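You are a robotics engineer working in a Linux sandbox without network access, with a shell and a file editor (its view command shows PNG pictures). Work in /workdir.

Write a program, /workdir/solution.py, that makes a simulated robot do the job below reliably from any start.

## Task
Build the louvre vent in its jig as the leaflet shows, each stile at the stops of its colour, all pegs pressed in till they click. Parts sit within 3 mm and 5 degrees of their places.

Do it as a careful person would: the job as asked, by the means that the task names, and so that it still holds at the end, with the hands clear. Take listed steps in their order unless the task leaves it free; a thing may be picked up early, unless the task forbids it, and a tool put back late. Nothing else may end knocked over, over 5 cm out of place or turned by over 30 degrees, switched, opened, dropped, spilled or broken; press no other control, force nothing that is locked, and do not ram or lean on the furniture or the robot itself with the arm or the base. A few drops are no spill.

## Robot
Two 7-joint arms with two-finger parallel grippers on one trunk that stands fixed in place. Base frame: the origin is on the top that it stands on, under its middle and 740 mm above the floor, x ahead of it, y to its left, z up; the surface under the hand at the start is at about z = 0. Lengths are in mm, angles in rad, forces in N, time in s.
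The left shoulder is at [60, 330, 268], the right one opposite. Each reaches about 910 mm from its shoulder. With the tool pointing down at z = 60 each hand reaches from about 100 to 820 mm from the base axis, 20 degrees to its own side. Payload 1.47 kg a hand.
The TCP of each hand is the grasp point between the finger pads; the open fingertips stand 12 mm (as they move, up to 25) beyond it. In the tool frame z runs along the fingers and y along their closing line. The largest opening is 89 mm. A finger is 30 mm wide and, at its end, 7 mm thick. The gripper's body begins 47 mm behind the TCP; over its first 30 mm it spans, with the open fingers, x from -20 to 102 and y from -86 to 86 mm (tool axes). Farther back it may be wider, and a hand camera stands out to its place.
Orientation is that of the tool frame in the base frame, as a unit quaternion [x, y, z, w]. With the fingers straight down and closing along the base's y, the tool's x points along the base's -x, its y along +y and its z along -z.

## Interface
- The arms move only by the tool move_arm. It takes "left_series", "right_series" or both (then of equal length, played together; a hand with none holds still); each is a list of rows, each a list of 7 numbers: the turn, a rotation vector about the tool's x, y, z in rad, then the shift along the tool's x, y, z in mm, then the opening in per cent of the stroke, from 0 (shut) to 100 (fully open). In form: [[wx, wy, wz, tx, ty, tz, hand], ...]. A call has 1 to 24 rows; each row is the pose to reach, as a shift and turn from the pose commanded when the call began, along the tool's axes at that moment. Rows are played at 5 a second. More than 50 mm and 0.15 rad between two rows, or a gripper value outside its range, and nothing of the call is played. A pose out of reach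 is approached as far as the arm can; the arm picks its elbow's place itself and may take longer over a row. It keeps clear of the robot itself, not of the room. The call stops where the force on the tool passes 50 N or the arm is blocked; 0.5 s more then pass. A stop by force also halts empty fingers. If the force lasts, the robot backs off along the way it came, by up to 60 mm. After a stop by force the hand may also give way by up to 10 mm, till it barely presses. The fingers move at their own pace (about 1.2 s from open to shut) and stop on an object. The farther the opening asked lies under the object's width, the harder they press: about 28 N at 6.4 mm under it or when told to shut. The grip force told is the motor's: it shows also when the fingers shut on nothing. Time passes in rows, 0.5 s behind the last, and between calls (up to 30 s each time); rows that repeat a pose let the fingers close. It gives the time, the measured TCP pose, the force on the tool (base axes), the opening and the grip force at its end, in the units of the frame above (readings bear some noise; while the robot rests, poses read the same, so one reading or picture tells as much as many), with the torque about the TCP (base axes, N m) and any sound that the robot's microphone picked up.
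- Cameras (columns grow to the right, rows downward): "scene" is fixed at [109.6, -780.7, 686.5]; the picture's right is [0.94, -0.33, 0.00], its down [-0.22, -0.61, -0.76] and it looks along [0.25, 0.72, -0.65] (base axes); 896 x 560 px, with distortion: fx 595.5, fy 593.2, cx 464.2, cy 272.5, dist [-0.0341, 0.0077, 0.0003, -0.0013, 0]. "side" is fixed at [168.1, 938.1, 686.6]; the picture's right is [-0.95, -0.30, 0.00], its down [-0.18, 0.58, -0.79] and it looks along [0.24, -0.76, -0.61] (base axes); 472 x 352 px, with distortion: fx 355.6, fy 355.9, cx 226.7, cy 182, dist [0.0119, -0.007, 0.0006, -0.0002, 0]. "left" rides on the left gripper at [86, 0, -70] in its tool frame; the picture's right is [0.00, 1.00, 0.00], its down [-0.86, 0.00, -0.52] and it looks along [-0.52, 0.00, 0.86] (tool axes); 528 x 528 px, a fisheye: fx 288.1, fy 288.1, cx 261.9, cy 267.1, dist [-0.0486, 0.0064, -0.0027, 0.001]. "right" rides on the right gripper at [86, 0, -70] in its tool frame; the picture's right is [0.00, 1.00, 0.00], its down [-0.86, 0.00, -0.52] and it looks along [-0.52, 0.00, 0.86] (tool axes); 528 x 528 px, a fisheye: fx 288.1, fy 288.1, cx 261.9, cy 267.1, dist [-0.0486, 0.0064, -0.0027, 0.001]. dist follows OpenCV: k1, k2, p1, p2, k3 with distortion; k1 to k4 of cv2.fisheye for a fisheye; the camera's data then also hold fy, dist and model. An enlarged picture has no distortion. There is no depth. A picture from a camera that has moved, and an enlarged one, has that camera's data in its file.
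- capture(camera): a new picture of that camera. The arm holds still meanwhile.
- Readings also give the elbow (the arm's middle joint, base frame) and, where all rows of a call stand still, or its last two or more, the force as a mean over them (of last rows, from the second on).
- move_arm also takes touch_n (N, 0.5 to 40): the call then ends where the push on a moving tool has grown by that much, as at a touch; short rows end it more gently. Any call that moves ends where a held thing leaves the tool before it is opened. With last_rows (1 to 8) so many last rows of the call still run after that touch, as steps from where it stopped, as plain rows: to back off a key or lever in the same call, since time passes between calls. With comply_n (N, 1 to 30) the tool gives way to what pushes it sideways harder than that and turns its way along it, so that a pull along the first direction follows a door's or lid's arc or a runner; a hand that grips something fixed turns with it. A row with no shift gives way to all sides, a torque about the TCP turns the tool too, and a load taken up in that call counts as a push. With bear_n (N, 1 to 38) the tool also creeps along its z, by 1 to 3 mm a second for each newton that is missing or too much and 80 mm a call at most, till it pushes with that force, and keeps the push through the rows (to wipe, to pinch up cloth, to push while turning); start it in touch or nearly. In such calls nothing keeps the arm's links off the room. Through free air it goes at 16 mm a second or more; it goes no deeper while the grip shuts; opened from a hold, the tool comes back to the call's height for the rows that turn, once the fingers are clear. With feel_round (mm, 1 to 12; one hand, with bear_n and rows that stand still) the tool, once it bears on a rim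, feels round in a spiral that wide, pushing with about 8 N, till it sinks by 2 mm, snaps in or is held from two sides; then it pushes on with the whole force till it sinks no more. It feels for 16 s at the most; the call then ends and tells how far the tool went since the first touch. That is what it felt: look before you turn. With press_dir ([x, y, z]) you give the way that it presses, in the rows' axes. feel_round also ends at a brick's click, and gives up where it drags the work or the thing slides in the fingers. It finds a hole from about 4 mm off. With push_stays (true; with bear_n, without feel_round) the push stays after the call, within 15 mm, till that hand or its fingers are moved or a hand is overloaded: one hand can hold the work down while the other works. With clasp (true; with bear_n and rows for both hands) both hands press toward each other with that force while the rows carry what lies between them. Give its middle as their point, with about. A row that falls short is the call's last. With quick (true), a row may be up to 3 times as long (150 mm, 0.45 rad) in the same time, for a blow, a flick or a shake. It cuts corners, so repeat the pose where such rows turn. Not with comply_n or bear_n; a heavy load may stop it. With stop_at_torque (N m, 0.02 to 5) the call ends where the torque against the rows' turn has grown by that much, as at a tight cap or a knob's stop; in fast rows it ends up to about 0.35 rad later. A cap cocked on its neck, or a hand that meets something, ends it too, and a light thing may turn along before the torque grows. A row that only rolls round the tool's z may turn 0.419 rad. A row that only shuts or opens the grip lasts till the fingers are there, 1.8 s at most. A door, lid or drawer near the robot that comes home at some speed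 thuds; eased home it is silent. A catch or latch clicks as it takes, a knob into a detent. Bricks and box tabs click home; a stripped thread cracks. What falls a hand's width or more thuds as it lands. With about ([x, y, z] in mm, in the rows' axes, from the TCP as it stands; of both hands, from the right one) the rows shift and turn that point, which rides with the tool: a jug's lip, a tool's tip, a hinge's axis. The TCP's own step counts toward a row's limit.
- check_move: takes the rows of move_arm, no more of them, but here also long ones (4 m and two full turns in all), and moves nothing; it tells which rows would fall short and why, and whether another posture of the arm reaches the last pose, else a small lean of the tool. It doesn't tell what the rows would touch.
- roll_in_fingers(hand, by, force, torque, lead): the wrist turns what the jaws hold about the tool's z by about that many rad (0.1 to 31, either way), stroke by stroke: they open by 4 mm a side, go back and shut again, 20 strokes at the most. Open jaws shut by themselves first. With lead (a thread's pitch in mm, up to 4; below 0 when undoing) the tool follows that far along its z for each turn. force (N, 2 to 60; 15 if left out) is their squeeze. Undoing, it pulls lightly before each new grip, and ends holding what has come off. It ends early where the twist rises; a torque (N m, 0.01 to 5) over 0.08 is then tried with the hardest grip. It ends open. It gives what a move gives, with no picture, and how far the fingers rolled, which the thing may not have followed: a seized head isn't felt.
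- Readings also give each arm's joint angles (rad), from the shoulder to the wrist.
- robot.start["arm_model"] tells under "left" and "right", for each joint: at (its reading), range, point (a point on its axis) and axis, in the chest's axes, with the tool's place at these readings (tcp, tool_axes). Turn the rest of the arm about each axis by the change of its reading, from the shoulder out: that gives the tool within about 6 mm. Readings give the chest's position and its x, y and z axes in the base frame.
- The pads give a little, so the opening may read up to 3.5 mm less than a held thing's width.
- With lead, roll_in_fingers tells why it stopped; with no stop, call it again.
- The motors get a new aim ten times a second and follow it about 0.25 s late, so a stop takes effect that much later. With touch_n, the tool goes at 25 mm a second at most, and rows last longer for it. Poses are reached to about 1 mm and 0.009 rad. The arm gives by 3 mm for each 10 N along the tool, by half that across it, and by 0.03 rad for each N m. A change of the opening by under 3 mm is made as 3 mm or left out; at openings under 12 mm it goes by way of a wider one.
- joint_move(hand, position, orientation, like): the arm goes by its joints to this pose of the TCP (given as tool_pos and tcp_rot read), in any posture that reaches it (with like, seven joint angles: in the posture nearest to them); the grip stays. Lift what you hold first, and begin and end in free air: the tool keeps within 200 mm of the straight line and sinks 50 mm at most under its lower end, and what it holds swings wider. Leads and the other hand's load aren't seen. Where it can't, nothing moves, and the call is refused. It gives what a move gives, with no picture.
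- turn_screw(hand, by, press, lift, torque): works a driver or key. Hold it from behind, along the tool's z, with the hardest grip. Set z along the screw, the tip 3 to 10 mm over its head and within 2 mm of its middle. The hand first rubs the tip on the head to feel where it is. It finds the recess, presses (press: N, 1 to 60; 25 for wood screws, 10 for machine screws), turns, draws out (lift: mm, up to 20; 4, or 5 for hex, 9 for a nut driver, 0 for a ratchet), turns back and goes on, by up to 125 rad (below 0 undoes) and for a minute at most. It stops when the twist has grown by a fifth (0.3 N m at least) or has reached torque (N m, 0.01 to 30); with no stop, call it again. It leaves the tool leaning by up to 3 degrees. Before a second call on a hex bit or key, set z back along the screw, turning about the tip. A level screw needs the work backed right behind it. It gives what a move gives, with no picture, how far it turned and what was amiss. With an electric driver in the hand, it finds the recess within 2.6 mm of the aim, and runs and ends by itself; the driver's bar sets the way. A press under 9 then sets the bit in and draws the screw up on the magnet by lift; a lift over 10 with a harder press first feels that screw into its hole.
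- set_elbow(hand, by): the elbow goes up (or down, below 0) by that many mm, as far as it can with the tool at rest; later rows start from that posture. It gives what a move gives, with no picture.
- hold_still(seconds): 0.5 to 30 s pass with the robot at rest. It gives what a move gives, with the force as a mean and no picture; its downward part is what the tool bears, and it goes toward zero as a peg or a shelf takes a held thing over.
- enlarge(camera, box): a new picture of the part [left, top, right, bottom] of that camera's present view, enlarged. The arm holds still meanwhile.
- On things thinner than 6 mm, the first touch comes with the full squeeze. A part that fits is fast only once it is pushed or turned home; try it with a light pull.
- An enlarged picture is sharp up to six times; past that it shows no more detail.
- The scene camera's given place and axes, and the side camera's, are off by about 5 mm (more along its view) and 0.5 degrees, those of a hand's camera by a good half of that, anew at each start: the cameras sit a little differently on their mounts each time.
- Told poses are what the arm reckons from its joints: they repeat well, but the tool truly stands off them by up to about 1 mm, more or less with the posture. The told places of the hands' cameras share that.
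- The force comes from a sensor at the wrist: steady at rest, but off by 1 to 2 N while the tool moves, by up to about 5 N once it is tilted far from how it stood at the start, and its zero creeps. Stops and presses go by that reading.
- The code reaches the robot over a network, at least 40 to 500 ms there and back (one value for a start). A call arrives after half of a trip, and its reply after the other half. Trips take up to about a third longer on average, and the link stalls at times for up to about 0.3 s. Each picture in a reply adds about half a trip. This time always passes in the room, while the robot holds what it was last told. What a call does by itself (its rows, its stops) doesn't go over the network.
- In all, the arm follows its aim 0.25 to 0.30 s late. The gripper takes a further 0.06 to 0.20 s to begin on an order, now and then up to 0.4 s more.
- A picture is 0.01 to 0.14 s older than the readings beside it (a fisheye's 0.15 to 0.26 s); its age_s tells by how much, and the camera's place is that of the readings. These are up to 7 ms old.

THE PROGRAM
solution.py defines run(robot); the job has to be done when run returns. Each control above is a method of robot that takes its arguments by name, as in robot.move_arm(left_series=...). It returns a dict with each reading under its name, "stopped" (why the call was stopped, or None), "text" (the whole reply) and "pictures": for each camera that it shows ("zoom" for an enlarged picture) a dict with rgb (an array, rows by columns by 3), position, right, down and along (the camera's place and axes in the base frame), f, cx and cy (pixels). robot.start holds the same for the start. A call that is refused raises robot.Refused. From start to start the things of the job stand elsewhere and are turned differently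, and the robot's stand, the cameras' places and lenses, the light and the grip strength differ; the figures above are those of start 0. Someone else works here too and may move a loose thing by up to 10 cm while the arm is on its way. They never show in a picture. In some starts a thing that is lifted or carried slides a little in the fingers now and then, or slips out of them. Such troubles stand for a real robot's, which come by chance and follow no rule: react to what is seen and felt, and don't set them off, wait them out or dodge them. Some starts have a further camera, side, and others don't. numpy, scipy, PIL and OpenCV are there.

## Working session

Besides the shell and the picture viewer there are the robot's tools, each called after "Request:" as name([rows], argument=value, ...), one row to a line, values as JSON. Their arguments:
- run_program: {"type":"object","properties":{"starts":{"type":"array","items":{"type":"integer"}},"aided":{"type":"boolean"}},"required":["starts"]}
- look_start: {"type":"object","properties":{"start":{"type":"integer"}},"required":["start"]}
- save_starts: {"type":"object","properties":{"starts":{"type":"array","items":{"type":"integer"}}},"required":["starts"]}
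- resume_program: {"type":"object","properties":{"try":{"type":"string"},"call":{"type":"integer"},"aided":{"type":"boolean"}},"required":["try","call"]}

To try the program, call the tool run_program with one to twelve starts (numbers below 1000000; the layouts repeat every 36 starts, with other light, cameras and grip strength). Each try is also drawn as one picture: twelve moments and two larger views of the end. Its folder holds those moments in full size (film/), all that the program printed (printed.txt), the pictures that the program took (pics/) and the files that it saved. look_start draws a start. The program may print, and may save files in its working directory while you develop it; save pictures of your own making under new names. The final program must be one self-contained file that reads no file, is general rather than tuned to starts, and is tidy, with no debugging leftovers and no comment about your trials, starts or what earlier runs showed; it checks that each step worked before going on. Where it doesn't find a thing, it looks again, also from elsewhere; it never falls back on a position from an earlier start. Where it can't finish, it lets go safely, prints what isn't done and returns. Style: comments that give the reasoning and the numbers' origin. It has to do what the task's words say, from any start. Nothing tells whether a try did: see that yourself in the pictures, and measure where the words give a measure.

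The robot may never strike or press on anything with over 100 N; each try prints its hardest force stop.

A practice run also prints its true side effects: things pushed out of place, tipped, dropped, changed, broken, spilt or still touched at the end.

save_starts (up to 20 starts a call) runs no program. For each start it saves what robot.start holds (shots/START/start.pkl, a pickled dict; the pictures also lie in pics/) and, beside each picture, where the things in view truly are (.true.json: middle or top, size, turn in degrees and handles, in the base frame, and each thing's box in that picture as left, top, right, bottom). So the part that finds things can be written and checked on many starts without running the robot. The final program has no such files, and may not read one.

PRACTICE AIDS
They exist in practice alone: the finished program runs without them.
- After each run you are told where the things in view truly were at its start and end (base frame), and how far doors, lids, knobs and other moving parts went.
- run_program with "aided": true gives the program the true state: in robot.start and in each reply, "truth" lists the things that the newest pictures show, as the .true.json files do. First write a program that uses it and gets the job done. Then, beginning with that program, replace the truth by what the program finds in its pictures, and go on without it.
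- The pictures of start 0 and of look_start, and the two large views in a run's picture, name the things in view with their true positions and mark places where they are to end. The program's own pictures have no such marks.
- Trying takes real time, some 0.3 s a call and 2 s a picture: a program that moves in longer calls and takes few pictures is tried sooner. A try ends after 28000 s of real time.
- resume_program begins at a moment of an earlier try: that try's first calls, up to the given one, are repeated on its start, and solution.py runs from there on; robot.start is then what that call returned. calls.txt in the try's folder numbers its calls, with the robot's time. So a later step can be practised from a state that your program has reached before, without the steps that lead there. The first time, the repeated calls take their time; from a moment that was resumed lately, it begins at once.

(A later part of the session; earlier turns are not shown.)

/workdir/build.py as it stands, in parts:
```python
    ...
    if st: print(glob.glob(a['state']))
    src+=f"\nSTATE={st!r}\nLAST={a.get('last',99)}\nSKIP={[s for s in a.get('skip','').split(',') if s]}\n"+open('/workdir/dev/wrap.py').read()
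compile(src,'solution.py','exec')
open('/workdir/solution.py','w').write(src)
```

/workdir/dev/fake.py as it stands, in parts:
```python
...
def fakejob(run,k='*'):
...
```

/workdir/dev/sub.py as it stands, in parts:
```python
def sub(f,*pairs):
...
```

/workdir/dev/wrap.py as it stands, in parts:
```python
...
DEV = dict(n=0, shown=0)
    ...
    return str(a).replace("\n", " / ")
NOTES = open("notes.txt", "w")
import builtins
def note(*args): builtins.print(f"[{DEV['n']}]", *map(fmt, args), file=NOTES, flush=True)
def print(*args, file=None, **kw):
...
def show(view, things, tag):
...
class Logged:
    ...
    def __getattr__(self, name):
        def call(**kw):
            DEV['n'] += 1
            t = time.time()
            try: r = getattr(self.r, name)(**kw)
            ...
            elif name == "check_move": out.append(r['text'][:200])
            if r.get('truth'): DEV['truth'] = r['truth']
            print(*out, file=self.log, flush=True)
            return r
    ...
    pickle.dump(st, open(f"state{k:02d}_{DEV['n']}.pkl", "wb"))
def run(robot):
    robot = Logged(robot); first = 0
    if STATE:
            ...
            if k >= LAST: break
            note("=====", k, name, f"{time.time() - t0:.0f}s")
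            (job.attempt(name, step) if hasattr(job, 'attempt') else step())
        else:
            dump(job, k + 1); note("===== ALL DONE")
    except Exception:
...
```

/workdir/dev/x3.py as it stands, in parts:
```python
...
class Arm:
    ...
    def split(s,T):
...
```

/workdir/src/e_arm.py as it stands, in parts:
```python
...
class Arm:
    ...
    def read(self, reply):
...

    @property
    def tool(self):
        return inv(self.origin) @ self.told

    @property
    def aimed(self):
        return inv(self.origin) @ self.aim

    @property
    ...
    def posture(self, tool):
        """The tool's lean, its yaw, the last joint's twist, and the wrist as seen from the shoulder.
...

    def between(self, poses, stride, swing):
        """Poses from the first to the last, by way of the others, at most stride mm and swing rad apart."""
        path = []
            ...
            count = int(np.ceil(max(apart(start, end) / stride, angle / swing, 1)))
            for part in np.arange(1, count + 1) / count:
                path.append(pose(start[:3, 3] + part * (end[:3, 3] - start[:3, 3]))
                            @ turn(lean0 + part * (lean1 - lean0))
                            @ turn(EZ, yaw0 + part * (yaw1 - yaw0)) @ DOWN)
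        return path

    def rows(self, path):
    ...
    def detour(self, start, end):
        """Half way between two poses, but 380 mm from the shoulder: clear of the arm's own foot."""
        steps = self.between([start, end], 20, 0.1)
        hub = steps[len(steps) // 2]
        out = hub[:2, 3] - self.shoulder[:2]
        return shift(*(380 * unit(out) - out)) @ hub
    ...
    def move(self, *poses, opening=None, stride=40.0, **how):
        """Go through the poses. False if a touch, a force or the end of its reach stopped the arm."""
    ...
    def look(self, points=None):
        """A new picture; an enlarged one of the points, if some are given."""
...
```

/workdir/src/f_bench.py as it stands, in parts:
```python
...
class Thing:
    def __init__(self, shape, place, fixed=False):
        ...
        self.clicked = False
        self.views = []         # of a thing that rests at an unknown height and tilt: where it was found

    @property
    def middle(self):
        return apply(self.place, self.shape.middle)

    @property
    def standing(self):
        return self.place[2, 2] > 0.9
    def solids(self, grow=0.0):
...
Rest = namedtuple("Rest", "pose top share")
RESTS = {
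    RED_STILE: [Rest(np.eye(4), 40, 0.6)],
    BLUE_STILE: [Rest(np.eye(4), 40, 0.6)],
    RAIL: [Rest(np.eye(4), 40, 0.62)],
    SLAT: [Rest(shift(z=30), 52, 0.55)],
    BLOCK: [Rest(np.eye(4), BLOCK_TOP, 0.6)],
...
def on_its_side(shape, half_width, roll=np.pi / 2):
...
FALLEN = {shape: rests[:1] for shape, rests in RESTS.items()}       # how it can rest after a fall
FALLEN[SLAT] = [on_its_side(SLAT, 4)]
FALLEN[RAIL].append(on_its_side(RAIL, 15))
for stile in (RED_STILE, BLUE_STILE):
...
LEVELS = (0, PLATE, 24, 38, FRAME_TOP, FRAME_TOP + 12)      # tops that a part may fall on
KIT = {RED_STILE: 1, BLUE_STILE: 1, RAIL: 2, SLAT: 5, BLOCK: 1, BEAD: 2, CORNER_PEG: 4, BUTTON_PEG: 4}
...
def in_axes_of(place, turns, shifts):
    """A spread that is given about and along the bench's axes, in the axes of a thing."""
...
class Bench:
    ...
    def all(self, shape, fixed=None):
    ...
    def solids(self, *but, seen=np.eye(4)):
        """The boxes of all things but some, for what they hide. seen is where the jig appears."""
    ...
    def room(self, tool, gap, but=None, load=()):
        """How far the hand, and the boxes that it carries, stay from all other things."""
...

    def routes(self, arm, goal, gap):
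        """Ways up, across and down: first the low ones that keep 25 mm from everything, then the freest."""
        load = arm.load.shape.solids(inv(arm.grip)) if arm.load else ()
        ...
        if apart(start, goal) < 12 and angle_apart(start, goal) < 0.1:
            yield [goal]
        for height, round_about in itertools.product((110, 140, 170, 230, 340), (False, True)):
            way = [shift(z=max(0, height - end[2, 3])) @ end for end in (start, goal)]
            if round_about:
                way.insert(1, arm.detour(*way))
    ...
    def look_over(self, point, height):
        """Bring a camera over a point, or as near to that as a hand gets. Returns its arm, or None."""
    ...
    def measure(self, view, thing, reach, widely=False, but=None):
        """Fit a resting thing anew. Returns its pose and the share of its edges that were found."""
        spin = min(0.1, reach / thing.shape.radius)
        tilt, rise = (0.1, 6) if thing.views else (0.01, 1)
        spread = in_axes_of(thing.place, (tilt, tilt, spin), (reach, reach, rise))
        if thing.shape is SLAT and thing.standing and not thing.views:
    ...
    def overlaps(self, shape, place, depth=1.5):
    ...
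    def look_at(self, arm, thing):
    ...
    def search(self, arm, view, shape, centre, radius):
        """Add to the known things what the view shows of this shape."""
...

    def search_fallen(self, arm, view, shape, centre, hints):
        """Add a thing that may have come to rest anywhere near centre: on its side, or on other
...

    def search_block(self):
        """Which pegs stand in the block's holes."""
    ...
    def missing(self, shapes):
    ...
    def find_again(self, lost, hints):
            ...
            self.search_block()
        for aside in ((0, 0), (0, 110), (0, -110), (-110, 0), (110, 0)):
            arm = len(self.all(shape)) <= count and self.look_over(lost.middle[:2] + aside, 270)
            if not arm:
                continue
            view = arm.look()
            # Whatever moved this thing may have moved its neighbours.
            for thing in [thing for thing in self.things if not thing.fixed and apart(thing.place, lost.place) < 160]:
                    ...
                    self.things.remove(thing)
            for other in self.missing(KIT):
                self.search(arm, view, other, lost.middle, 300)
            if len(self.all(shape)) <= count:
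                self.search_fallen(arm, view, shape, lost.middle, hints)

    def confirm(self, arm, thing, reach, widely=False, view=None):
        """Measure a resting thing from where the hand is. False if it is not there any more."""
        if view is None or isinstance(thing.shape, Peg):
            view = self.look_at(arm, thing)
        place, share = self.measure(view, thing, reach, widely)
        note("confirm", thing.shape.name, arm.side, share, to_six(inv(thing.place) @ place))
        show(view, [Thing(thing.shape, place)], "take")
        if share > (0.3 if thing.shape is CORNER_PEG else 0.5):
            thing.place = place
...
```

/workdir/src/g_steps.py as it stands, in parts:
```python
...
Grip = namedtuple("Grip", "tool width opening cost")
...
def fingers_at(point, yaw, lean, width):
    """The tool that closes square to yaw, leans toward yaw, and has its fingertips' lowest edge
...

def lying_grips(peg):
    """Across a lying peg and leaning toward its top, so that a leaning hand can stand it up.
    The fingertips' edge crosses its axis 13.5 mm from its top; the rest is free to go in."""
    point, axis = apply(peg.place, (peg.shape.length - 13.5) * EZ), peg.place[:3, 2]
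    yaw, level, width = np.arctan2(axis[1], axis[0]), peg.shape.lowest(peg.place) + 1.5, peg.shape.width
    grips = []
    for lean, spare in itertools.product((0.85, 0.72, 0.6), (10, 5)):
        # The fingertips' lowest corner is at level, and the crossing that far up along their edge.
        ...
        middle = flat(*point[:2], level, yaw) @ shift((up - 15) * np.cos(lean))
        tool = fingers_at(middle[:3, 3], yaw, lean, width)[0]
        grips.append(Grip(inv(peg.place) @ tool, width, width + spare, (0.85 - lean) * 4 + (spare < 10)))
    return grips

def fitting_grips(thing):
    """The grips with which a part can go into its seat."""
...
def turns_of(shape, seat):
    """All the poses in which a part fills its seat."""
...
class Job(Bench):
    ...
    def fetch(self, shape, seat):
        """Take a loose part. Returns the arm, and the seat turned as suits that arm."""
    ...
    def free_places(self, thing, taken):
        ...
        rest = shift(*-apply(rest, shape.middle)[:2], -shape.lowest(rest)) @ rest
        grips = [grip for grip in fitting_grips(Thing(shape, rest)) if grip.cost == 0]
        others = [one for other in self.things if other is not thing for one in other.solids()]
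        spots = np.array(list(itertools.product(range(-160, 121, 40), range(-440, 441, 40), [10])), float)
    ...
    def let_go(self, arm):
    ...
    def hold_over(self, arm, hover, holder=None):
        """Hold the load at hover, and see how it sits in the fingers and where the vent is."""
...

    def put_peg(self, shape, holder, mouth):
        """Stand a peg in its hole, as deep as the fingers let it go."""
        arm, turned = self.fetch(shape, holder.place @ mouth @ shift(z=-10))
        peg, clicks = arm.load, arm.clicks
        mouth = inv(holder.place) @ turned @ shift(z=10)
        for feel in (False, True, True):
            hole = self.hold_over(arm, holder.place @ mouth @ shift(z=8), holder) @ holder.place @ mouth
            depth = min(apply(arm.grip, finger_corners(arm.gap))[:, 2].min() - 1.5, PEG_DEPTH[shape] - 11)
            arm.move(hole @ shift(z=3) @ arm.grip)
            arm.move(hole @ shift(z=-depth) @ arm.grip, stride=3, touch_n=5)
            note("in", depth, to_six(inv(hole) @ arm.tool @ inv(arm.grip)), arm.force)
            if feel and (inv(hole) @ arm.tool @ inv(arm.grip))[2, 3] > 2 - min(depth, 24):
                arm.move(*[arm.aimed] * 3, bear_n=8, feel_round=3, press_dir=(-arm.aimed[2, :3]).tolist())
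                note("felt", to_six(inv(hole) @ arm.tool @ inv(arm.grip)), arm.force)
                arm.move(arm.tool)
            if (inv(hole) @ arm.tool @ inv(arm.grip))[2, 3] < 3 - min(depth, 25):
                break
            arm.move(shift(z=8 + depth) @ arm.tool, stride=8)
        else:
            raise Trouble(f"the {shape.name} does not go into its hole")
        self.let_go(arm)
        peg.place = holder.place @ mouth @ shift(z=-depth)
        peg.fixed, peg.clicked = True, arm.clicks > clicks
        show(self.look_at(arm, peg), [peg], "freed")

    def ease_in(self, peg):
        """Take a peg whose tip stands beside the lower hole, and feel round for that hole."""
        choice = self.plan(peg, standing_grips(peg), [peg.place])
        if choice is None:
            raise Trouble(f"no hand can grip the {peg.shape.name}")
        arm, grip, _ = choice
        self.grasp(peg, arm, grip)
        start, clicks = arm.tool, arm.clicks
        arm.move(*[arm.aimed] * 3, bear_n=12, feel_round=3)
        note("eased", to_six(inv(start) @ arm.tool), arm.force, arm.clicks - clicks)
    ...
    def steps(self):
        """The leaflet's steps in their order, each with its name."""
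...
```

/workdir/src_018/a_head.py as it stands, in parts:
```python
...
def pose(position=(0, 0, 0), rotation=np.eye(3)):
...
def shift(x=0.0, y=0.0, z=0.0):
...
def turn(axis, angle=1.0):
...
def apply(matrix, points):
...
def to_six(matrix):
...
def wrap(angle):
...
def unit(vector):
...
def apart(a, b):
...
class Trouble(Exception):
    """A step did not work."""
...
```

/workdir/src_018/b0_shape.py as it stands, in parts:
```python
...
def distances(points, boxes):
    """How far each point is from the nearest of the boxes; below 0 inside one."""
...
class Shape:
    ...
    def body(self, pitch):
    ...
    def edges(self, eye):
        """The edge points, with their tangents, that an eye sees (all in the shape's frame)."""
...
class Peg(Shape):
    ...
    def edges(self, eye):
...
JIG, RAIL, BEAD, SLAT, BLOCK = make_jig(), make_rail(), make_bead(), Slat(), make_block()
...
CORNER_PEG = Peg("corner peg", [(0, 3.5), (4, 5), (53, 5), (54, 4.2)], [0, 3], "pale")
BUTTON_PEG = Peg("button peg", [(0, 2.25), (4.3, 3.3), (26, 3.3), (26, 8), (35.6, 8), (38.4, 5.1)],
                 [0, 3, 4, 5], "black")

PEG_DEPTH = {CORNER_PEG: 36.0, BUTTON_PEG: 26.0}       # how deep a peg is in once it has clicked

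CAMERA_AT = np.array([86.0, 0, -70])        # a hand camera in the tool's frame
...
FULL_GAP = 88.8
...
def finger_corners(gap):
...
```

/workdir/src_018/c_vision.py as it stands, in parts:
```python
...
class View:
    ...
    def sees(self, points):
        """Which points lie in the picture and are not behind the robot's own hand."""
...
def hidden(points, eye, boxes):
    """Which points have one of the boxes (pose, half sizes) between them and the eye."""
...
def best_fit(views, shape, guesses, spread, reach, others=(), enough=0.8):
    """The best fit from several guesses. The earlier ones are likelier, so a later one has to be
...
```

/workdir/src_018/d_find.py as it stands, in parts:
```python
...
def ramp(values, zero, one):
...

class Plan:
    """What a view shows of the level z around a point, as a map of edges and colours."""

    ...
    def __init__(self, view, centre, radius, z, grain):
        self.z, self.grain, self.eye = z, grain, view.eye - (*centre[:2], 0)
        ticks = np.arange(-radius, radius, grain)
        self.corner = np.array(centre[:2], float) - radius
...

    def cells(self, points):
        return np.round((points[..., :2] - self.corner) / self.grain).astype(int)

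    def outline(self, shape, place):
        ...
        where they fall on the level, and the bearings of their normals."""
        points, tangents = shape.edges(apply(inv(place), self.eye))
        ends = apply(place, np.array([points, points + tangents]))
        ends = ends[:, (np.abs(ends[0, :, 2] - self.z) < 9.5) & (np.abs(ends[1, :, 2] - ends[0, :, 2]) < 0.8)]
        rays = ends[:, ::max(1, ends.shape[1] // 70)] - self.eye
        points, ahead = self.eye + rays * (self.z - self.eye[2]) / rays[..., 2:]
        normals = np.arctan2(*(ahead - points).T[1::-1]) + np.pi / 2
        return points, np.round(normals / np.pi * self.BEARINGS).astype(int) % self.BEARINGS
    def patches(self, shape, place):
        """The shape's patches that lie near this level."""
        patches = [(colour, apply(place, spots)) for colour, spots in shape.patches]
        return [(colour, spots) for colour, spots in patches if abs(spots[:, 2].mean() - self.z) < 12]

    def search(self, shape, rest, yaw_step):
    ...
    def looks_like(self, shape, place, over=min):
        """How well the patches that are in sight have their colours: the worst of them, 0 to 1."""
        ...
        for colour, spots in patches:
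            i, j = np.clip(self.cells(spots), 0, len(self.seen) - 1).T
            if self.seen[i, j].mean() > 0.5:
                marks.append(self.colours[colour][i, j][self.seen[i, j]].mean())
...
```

View /tmp/m.png

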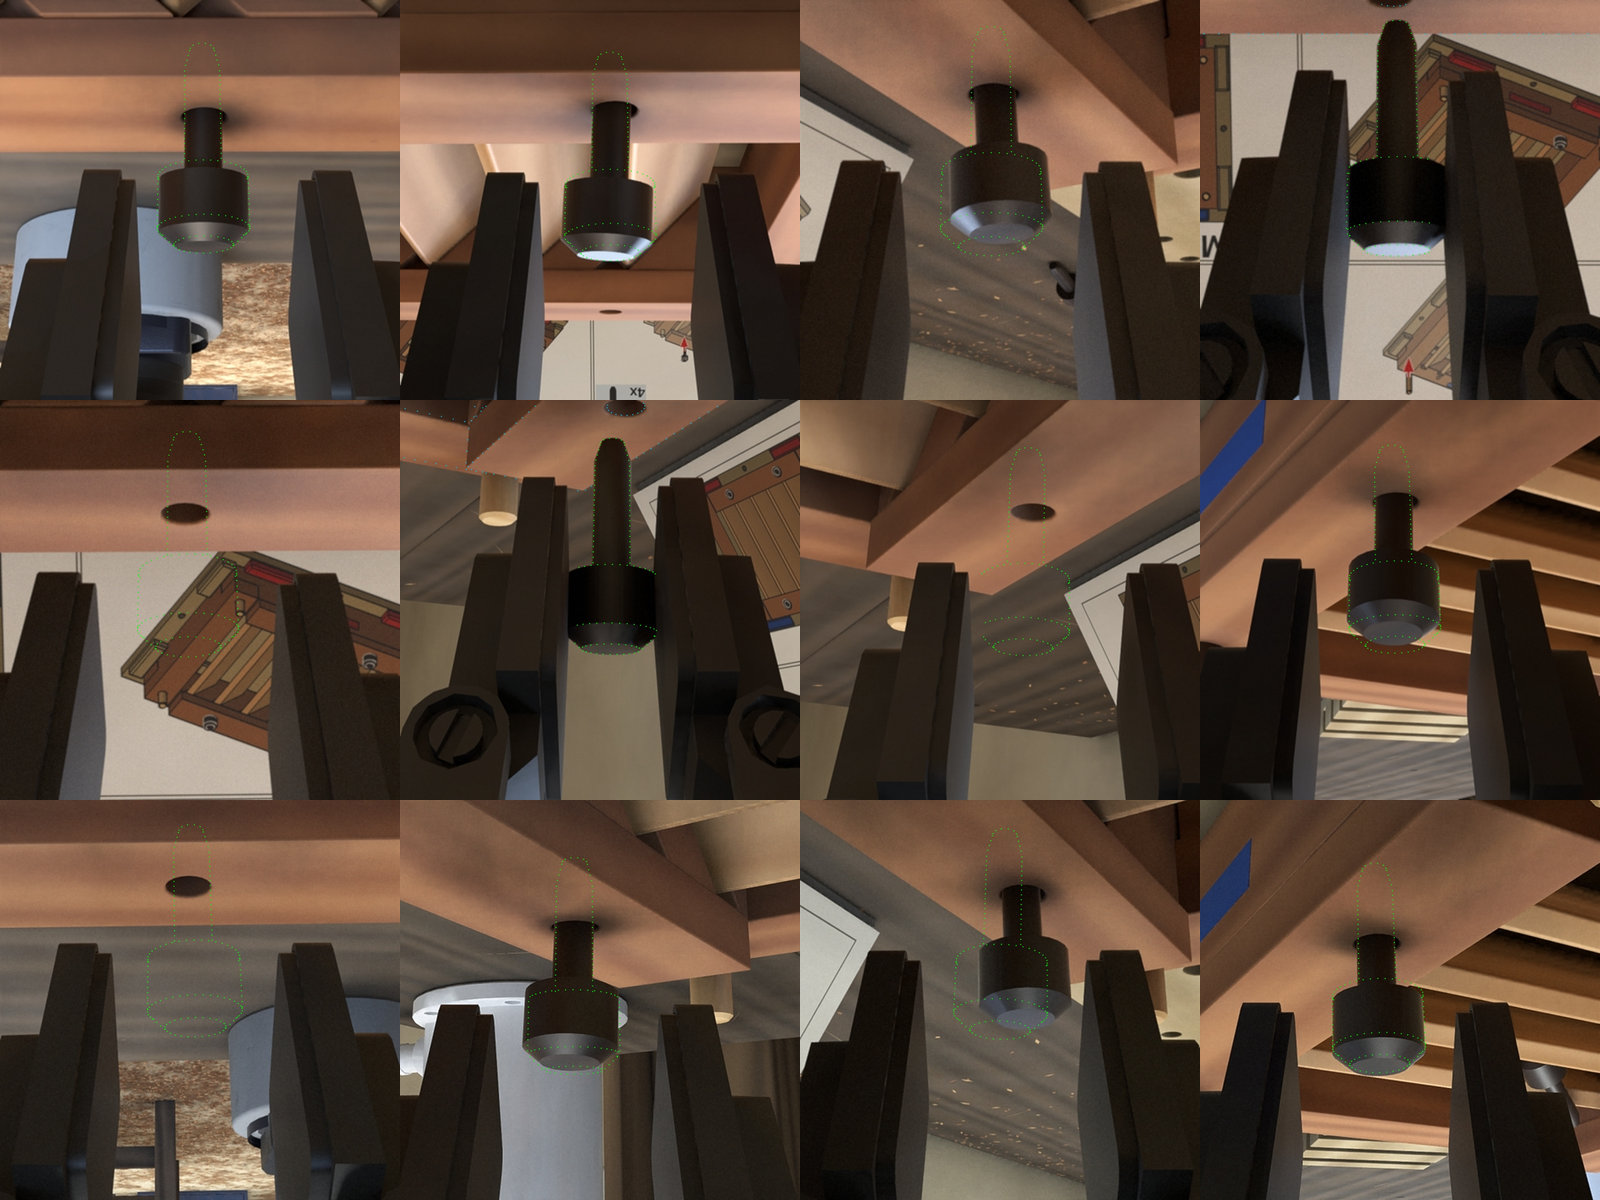

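```bash
cd /workdir; cat dev/sub.py; cat > /tmp/e1.py <<'EOF'
import sys; sys.path.insert(0,'/workdir/dev')
from sub import sub
sub('/workdir/src/b0_shape.py',
'''PEG_DEPTH = {CORNER_PEG: 36.0, BUTTON_PEG: 26.0}       # how deep a peg is in once it has clicked
''','''PEG_THROUGH = {CORNER_PEG: 20.0, BUTTON_PEG: 12.0}     # how deep a peg is in when it meets the stile,
PEG_DEPTH = {CORNER_PEG: 36.0, BUTTON_PEG: 26.0}       # and once it has clicked; the last 11 mm are tight
''')
sub('/workdir/src/d_find.py',
'''        self.z, self.grain, self.eye = z, grain, view.eye - (*centre[:2], 0)
''','''        self.z, self.grain, self.eye, self.centre = z, grain, view.eye, np.array([*centre[:2], 0.0])
''',
'''    def cells(self, points):
''','''    def cast(self, points, eye):
        """Where points appear on this level."""
        return eye + (points - eye) * (self.z - eye[2]) / (points - eye)[..., 2:]

    def cells(self, points):
''',
'''        points, tangents = shape.edges(apply(inv(place), self.eye))
''','''        points, tangents = shape.edges(apply(inv(place), self.eye - self.centre))
''',
'''        rays = ends[:, ::max(1, ends.shape[1] // 70)] - self.eye
        points, ahead = self.eye + rays * (self.z - self.eye[2]) / rays[..., 2:]
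''','''        points, ahead = self.cast(ends[:, ::max(1, ends.shape[1] // 70)], self.eye - self.centre)
''',
'''        """The shape's patches that lie near this level."""
        patches = [(colour, apply(place, spots)) for colour, spots in shape.patches]
        return [(colour, spots) for colour, spots in patches if abs(spots[:, 2].mean() - self.z) < 12]
''','''        """The shape's patches that lie near this level, or would if it were not tilted."""
        above = apply(place, shape.middle)[2] - self.z
        return [(colour, apply(place, spots)) for colour, spots in shape.patches
                if abs(above + (spots.mean(0) - shape.middle) @ upward(place)) < 12]
''',
'''            i, j = np.clip(self.cells(spots), 0, len(self.seen) - 1).T
''','''            i, j = np.clip(self.cells(self.cast(spots, self.eye)), 0, len(self.seen) - 1).T
''',
'''class Plan:
''','''def upward(place):
    """Which of a thing's own axes, with its sign, is nearest to pointing up."""
    k = np.abs(place[2, :3]).argmax()
    return np.eye(3)[k] * np.sign(place[2, k])


class Plan:
''')
sub('/workdir/src/e_arm.py',
'''    def between(self, poses, stride, swing):
''','''    def blend(self, start, end, part):
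        """The pose that part of the way (0 to 1) from start to end."""
        (lean0, yaw0), (lean1, yaw1) = self.posture(start)[:2], self.posture(end)[:2]
        return (pose(start[:3, 3] + part * (end[:3, 3] - start[:3, 3])) @ turn(lean0 + part * (lean1 - lean0))
                @ turn(EZ, yaw0 + part * (yaw1 - yaw0)) @ DOWN)

    def between(self, poses, stride, swing):
''',
'''            for part in np.arange(1, count + 1) / count:
                path.append(pose(start[:3, 3] + part * (end[:3, 3] - start[:3, 3]))
                            @ turn(lean0 + part * (lean1 - lean0))
                            @ turn(EZ, yaw0 + part * (yaw1 - yaw0)) @ DOWN)
''','''            path += [self.blend(start, end, (k + 1) / count) for k in range(count)]
''',
'''        steps = self.between([start, end], 20, 0.1)
        hub = steps[len(steps) // 2]
''','''        hub = self.blend(start, end, 0.5)
''')
src=open('/workdir/src/f_bench.py').read()
a=src.index('    def search_fallen('); b=src.index('    def search_block(')
src=src[:a]+'''    def fallen_guesses(self, view, shape, centre):
        """The likeliest poses for each way in which the shape can rest, at each level."""
        small, known = isinstance(shape, Peg), [(middle, half + 2) for middle, half in self.solids()]
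        for rest, level in itertools.product(FALLEN[shape], LEVELS):
            plan = Plan(view, centre, 150 + shape.radius, level + rest.top, 1.25 if small else 2.0)
            places = itertools.islice(plan.search(shape, shift(z=level) @ rest.pose, 0.13 if small else 0.04), 30)
            yield from itertools.islice((place for place in places if not hidden(
                np.array([[*apply(place, shape.middle)[:2], plan.z + 3]]), view.eye, known)[0]),
                1 + KIT[shape] - len(self.all(shape)))

    def settle(self, thing):
        """Fit a long thing to all its views: one view leaves open how high it lies and how it is tilted."""
        ray, along = unit(thing.middle - thing.views[-1].eye), thing.place[:3, 0]
        top = pose((*thing.middle[:2], thing.top))
        swings = [0 * along] + [a * swing for swing in (0.15 * np.cross(EZ, along), 0.4 * along) for a in (-1, 1)]
        guesses = [pose(far * ray) @ top @ turn(swing) @ inv(top) @ thing.place
                   for swing in swings for far in (0, 9, -9)]
        spread = in_axes_of(thing.place, (0.2, 0.2, 0.06), (6, 6, 10))
        thing.place = best_fit(thing.views, thing.shape, guesses, spread, 5.0, self.solids())[0]
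        thing.place, share = fit(thing.views, thing.shape, thing.place, spread, 3.0, self.solids())
        return share

    def search_fallen(self, arm, views, shape, centre, hints):
        """Add what may have come to rest anywhere near centre: on its side, or on other things.
        hints are poses in a seat or a slot that it may have dropped into."""
        small, view, rough = isinstance(shape, Peg), views[-1], []
        hints = [hint for hint in hints if view.sees(hint[None, :3, 3])[0]]
        for guess in hints + list(self.fallen_guesses(view, shape, centre)):
            thing = Thing(shape, guess)
            thing.views = [view]
            thing.place, share = self.measure(view, thing, 2.0 if small else 6.0)
            mark = share + self.colour_mark(view, thing) / 3
            if share > 0.3 and self.could_rest(thing, hints, 9):
                rough.append((mark, len(rough), thing))
        finds, tried = [], []
        for _, _, thing in sorted(rough, reverse=True):
            corners = apply(thing.place, shape.body(1e4))
            if len(tried) == 10 or any(np.linalg.norm(corners[:, None] - other, axis=2).min(1).max() < 5 for other in tried):
                continue
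            tried.append(corners)
            if small:
                thing.views = [self.look_at(arm, thing)]
                thing.place, share = self.measure(thing.views[0], thing, 1.5, widely=True)
            else:
                thing.views = list(views)
                share = self.settle(thing)
            looks = self.colour_mark(view, thing)
            note("fallen", shape.name, to_six(thing.place), share, looks, self.could_rest(thing, hints, 3.5))
            if share > 0.5 and looks > 0.2 and self.could_rest(thing, hints, 3.5):
                finds.append((share + looks / 3, len(finds), thing))
        for rank, (mark, _, thing) in enumerate(sorted(finds, reverse=True)):
            # More than one is missing where the rack was moved; then all of them show equally well.
            if shape in self.missing(KIT) and (not rank or mark > 0.9 and not self.overlaps(shape, thing.place)):
                self.things.append(thing)
                show(thing.views[-1], [thing], "fallen")

    def colour_mark(self, view, thing):
        if isinstance(thing.shape, Peg) and thing.standing:
            return 0.5      # its colours do not show from above
        plan = Plan(view, thing.middle, thing.shape.radius + 40, thing.top, 1.25 if isinstance(thing.shape, Peg) else 2.0)
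        return plan.looks_like(thing.shape, thing.place, np.mean)

    def could_rest(self, thing, hints, slack):
        """Whether the thing is borne by something and sunk into nothing, within slack mm."""
        points, sunk = apply(thing.place, thing.shape.skin), self.overlaps(thing.shape, thing.place, slack)
        if any(apart(thing.place, hint) < 8 and abs(thing.place[:3, 2] @ hint[:3, 2]) > 0.97 for hint in hints):
            # Holes and grooves are not left out of the boxes, so a part in its seat overlaps them.
            return not any(other.shape is thing.shape for other in sunk)
        lowest = points[:, 2].min()
        return not sunk and lowest > -slack and min(lowest, distances(points, self.solids()).min()) < slack

'''+src[b:]
open('/workdir/src/f_bench.py','w').write(src)
sub('/workdir/src/f_bench.py',
'''    @property
    def standing(self):
''','''    @property
    def top(self):
        """The level of the face that is up; at its middle, if the thing is tilted."""
        return self.middle[2] + ((self.shape.body(1e4) - self.shape.middle) @ upward(self.place)).max()

    @property
    def standing(self):
''',
'''FALLEN[SLAT] = [on_its_side(SLAT, 4)]
''','''FALLEN[SLAT] = [on_its_side(SLAT, 4), Rest(shift(z=18), 40, 0.58)]
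''',
'''        for aside in ((0, 0), (0, 110), (0, -110), (-110, 0), (110, 0)):
            arm = len(self.all(shape)) <= count and self.look_over(lost.middle[:2] + aside, 270)
            if not arm:
                continue
            view = arm.look()
''','''        views = []
        for aside in ((-60, 50), (20, -30), (-70, -110), (70, 110), (-130, 60), (90, -120)):
            arm = len(self.all(shape)) <= count and self.look_over(lost.middle[:2] + aside, 270)
            if not arm:
                continue
            view = arm.look()
            views = [*views[-1:], view]
''',
'''            for other in self.missing(KIT):
                self.search(arm, view, other, lost.middle, 300)
            if len(self.all(shape)) <= count:
                self.search_fallen(arm, view, shape, lost.middle, hints)
''','''            for other in self.missing(KIT):
                if other is not shape or isinstance(shape, Peg):
                    self.search(arm, view, other, lost.middle, 300)
            # A long part's height takes two views to tell; a peg's shows by its size when enlarged.
            if len(self.all(shape)) <= count and (len(views) > 1 or isinstance(shape, Peg)):
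                self.search_fallen(arm, views, shape, lost.middle, hints)
''',
'''        place, share = self.measure(view, thing, reach, widely)
        note("confirm"''','''        place, share = self.measure(view, thing, reach, widely)
        if thing.views:     # they help to place it, but only the new view tells that it is still there
            share = fit([view], thing.shape, place, np.zeros(6), reach, self.solids(thing))[1]
        note("confirm"''',
'''        tilt, rise = (0.1, 6) if thing.views else (0.01, 1)
''','''        in_hole = isinstance(thing.shape, Peg) and thing.standing
        tilt, rise = (0.1, 6) if thing.views else (0.05, 2) if in_hole else (0.01, 1)
''',
'''    def routes(self, arm, goal, gap):
''','''    def peg_routes(self, arm, goal, load):
        """A peg that slips out must neither fall between the slats nor roll far. So it is carried
        round the vent, not over it, and as low as things allow."""
        def tip(tool):
            return (tool @ inv(arm.grip))[:3, 3]

        parts, lines = np.linspace(0, 1, 20), []
        ring = [(x, y) for x in (-140, 140) for y in (-165, 165, tip(goal)[1])]
        for vias in itertools.chain(*(itertools.permutations(ring, count) for count in range(3))):
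            corners = np.array([tip(arm.aimed)[:2], *vias, tip(goal)[:2]])
            marks = np.r_[0, np.cumsum(np.linalg.norm(np.diff(corners, axis=0), axis=1))]
            line = np.array([np.interp(parts * marks[-1], marks, values) for values in corners.T]).T
            over_vent = ramp((np.abs(line) - (107, 132)).max(1), 25, -25).mean()
            lines.append((marks[-1] * (1 + 6 * over_vent), len(lines), line))
        turning = [arm.blend(arm.aimed, goal, part) for part in parts]
        for _, _, line in sorted(lines)[:3]:
            level = [pose((*spot, 0) - tip(tool)) @ tool for spot, tool in zip(line, turning)]
            heights = [next((z for z in range(25, 200, 15) if self.room(shift(z=z) @ tool, arm.gap, arm.load, load) >= 20),
                            np.inf) for tool in level]
            if max(heights) < np.inf:
                way = [shift(z=z) @ tool for z, tool in zip(ndimage.maximum_filter1d(heights, 3), level)]
                if max(map(arm.strain, way)) < np.inf:
                    yield way + [goal]

    def routes(self, arm, goal, gap):
''',
'''            yield [goal]
        for height,''','''            yield [goal]
        if arm.load and isinstance(arm.load.shape, Peg):
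            yield from self.peg_routes(arm, goal, load)
        for height,''')
sub('/workdir/src/g_steps.py',
'''def lying_grips(peg):
    """Across a lying peg and leaning toward its top, so that a leaning hand can stand it up.
    The fingertips' edge crosses its axis 13.5 mm from its top; the rest is free to go in."""
    point, axis = apply(peg.place, (peg.shape.length - 13.5) * EZ), peg.place[:3, 2]
''','''def free_length(grip, gap):
    """How deep a held peg can go into its hole before a finger lands beside it."""
    return apply(grip, finger_corners(gap))[:, 2].min()


def lying_grips(peg):
    """Across a lying peg and leaning toward its top, so that a leaning hand can stand it up.
    The fingertips' edge crosses its axis 10 mm from its top; the rest is free to go in."""
    point, axis = apply(peg.place, (peg.shape.length - 10) * EZ), peg.place[:3, 2]
''',
'''itertools.product((0.85, 0.72, 0.6), (10, 5)):''','''itertools.product((0.97, 0.85, 0.72, 0.6), (10, 5)):''',
'''        tool = fingers_at(middle[:3, 3], yaw, lean, width)[0]
        grips.append(Grip(inv(peg.place) @ tool, width, width + spare, (0.85 - lean) * 4 + (spare < 10)))
''','''        tool = inv(peg.place) @ fingers_at(middle[:3, 3], yaw, lean, width)[0]
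        short = max(0, PEG_DEPTH[peg.shape] - 9 - free_length(tool, width))     # of the hole's tight part
        grips.append(Grip(tool, width, width + spare, abs(0.85 - lean) * 4 + (spare < 10) + short))
''',
'''        grips = [grip for grip in fitting_grips(Thing(shape, rest)) if grip.cost == 0]
''','''        grips = fitting_grips(Thing(shape, rest))
        grips = [grip for grip in grips if grip.cost == min(other.cost for other in grips)]
''')
src=open('/workdir/src/g_steps.py').read()
a=src.index('    def put_peg('); b=src.index('    def ease_in(')
src=src[:a]+'''    def put_peg(self, shape, holder, mouth):
        """Push a peg through its holder and into the tight part of the stile's hole. Let go
        any higher, it would rattle there and might jump out."""
        arm, turned = self.fetch(shape, holder.place @ mouth @ shift(z=-10))
        peg, clicks = arm.load, arm.clicks
        mouth = inv(holder.place) @ turned @ shift(z=10)

        def sunk():
            return -(inv(hole) @ arm.tool @ inv(arm.grip))[2, 3]

        for _ in range(3):
            hole = self.hold_over(arm, holder.place @ mouth @ shift(z=8), holder) @ holder.place @ mouth
            free = free_length(arm.grip, arm.gap)
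            enough = min(PEG_THROUGH[shape] + 2, free - 1.5)
            arm.move(hole @ shift(z=3) @ arm.grip)
            arm.move(hole @ shift(z=-min(free + 1, PEG_DEPTH[shape] - 6)) @ arm.grip, stride=3, touch_n=6)
            note("in", free, to_six(inv(hole) @ arm.tool @ inv(arm.grip)), arm.force)
            for _ in range(2):      # its tip may stand on the holder, and then again on the stile
                if sunk() < enough:
                    arm.move(*[arm.aimed] * 3, bear_n=8, feel_round=3, press_dir=(-arm.aimed[2, :3]).tolist())
                    note("felt", to_six(inv(hole) @ arm.tool @ inv(arm.grip)), arm.force)
            if sunk() >= enough:
                break
            arm.move(shift(z=8 + sunk()) @ arm.tool, stride=8)
        else:
            raise Trouble(f"the {shape.name} does not go into its hole")
        depth = sunk()
        arm.move(arm.tool)      # takes the push off
        self.let_go(arm)
        peg.place = holder.place @ mouth @ shift(z=-depth)
        peg.fixed, peg.clicked = True, arm.clicks > clicks
        show(self.look_at(arm, peg), [peg], "freed")

'''+src[b:]
open('/workdir/src/g_steps.py','w').write(src)
sub('/workdir/dev/wrap.py',
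'''def run(robot):
''','''_sweep = Arm.sweep
def sweep(self, *poses, opening=None):
    if self.load and DEV.get('drop') is not None:
        path = self.between([self.aimed, *poses], 40, 0.12); k = max(1, int(DEV.pop('drop') * (len(path) - 2)))
        if k > 8: _sweep(self, *path[:k - 8])
        part = path[max(0, k - 8):k + 2]; rows = self.rows(part)
        for row in rows[self.side + '_series'][-3:]: row[6] = (self.width + 12) / FULL_GAP * 100
        self.read(self.robot.move_arm(**rows)); self.aim, self.trust = self.told, 0
        note("DROPPED", self.load.shape.name, to_six(self.tool @ inv(self.grip)))
        self.move(self.aimed, opening=0)
    return _sweep(self, *poses, opening=opening)
Arm.sweep = sweep
def run(robot):
''',
'''            note("=====", k, name, f"{time.time() - t0:.0f}s")
''','''            note("=====", k, name, f"{time.time() - t0:.0f}s")
            rng = np.random.default_rng([k, SEED, int(abs(robot.start['left_tool_pos'][0]) * 10)])
            DEV['drop'] = rng.uniform(0.05, 0.95) if rng.random() < DROP and any(s in name for s in DROPS) else None
''',
'''        if r.get('truth')''' if 0 else '''            if r.get('truth'): DEV['truth'] = r['truth']
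''','''            if r.get('truth'): DEV['truth'] = r['truth']; print(DEV['n'], [(t['name'], list(t['centre'])) for t in r['truth'] if 'centre' in t], file=TRUTH, flush=True)
''',
'''NOTES = open("notes.txt", "w")
''','''NOTES = open("notes.txt", "w"); TRUTH = open("truth.txt", "w")
''')
sub('/workdir/build.py','''src+=f"\\nSTATE=''','''src+=f"\\nDROP={a.get('drop',0)}\\nSEED={a.get('seed',0)}\\nDROPS={a.get('drops','').split(',')}\\nSTATE=''')
EOF
python3 /tmp/e1.py && python3 build.py && cat > dev/t2.py <<'EOF'
from fake import *
import time
np.set_printoptions(precision=2,suppress=True,linewidth=200)
job=fakejob('018_start0','23'); arm=job.both[1]
for shape in (BUTTON_PEG,CORNER_PEG):
  for rest in RESTS[shape]:
    print([(round(g.cost,1),round(free_length(g.tool,g.width),1)) for g in lying_grips(Thing(shape,rest.pose))[::2]])
peg=[t for t in job.all(BUTTON_PEG,False)][0]
for bead in job.all(BEAD):
  for x in (-54,54):
    c=job.plan(peg,fitting_grips(peg),turns_of(BUTTON_PEG,bead.place@shift(x,0,2)))
    if not c: peg=job.all(BUTTON_PEG,False)[1]; print('none'); continue
    arm,grip,seat=c; arm.load,arm.grip,arm.gap=peg,grip.tool,16; arm.aim=arm.origin@shift(z=35)@peg.place@grip.tool
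    t=time.time(); way=next(job.routes(arm,shift(z=18)@seat@grip.tool,16)); print(arm.side,time.time()-t,[tuple((w@inv(arm.grip))[:3,3].round().astype(int).tolist()) for w in way][::2])
    arm.load=None
EOF
cd dev && python3 t2.py
```

```text
def sub(f,*pairs):
    f='/workdir/'+f
    s=open(f).read()
    for a,b in zip(pairs[::2],pairs[1::2]):
        assert s.count(a)==1,(f,a,s.count(a)); s=s.replace(a,b)
    open(f,'w').write(s)Traceback (most recent call last):
  File "/tmp/e1.py", line 3, in <module>
    sub('/workdir/src/b0_shape.py',
    ~~~^^^^^^^^^^^^^^^^^^^^^^^^^^^^
    '''PEG_DEPTH = {CORNER_PEG: 36.0, BUTTON_PEG: 26.0}       # how deep a peg is in once it has clicked
    ^^^^^^^^^^^^^^^^^^^^^^^^^^^^^^^^^^^^^^^^^^^^^^^^^^^^^^^^^^^^^^^^^^^^^^^^^^^^^^^^^^^^^^^^^^^^^^^^^^^^
    ''','''PEG_THROUGH = {CORNER_PEG: 20.0, BUTTON_PEG: 12.0}     # how deep a peg is in when it meets the stile,
    ^^^^^^^^^^^^^^^^^^^^^^^^^^^^^^^^^^^^^^^^^^^^^^^^^^^^^^^^^^^^^^^^^^^^^^^^^^^^^^^^^^^^^^^^^^^^^^^^^^^^^^^^^^^^^
    PEG_DEPTH = {CORNER_PEG: 36.0, BUTTON_PEG: 26.0}       # and once it has clicked; the last 11 mm are tight
    ^^^^^^^^^^^^^^^^^^^^^^^^^^^^^^^^^^^^^^^^^^^^^^^^^^^^^^^^^^^^^^^^^^^^^^^^^^^^^^^^^^^^^^^^^^^^^^^^^^^^^^^^^^
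    ''')
    ^^^^
  File "/workdir/dev/sub.py", line 3, in sub
    s=open(f).read()
      ~~~~^^^
FileNotFoundError: [Errno 2] No such file or directory: '/workdir//workdir/src/b0_shape.py'
python3.13: can't open file '/workdir/dev/t2.py': [Errno 2] No such file or directory
```

```bash
cd /workdir; sed -i "s#f='/workdir/'+f#f=f if f[0]=='/' else '/workdir/'+f#" dev/sub.py; python3 /tmp/e1.py && python3 build.py; cat > dev/t2.py <<'EOF'
from fake import *
import time
np.set_printoptions(precision=2,suppress=True,linewidth=200)
job=fakejob('018_start0','23'); arm=job.both[1]
for shape in (BUTTON_PEG,CORNER_PEG):
  for rest in RESTS[shape]:
    print([(round(float(g.cost),1),round(float(free_length(g.tool,g.width)),1)) for g in lying_grips(Thing(shape,rest.pose))[::2]])
peg=[t for t in job.all(BUTTON_PEG,False)][2]
for bead in job.all(BEAD):
  for x in (-54,54):
    c=job.plan(peg,fitting_grips(peg),turns_of(BUTTON_PEG,bead.place@shift(x,0,2)))
    if not c: peg=job.all(BUTTON_PEG,False)[1]; print('none'); continue
    arm,grip,seat=c; arm.load,arm.grip,arm.gap=peg,grip.tool,16; arm.aim=arm.origin@shift(z=35)@peg.place@grip.tool
    t=time.time(); way=next(job.routes(arm,shift(z=18)@seat@grip.tool,16)); print(arm.side,time.time()-t,[tuple((w@inv(arm.grip))[:3,3].round().astype(int).tolist()) for w in way][::2])
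    arm.load=None
EOF
cd dev && python3 t2.py
```

```text
[(0.5, 19.8), (0.0, 17.8), (1.2, 16.4), (2.2, 15.8)]
[(1.6, 15.9), (2.7, 14.3), (4.3, 13.3), (4.9, 13.1)]
[(0.5, 29.4), (0.0, 27.3), (2.1, 25.4), (3.6, 24.4)]
left 0.9993174076080322 [(230, 352, 25), (165, 319, 55), (101, 287, 55), (37, 254, 40), (-27, 222, 55), (-91, 190, 55), (-140, 148, 55), (-140, 76, 55), (-140, 4, 55), (-126, -54, 85), (-90, -54, 72)]
left 1.119615077972412 [(230, 352, 25), (176, 324, 55), (122, 297, 55), (68, 270, 55), (14, 243, 40), (-40, 215, 55), (-94, 188, 55), (-140, 155, 55), (-140, 95, 70), (-121, 54, 85), (-91, 54, 72)]
left 0.8731894493103027 [(230, 352, 25), (219, 315, 40), (208, 279, 40), (197, 243, 40), (186, 206, 40), (175, 170, 40), (164, 133, 25), (153, 97, 55), (142, 61, 85), (109, 54, 85), (90, 54, 72)]
left 0.9146871566772461 [(230, 352, 40), (219, 304, 40), (208, 256, 40), (198, 208, 40), (187, 160, 40), (177, 112, 25), (166, 64, 40), (156, 16, 55), (145, -32, 70), (114, -54, 85), (89, -54, 72)]
```

```bash
cd /workdir; python3 build.py drop=0.3 seed=1
```

```text
(no output)
```

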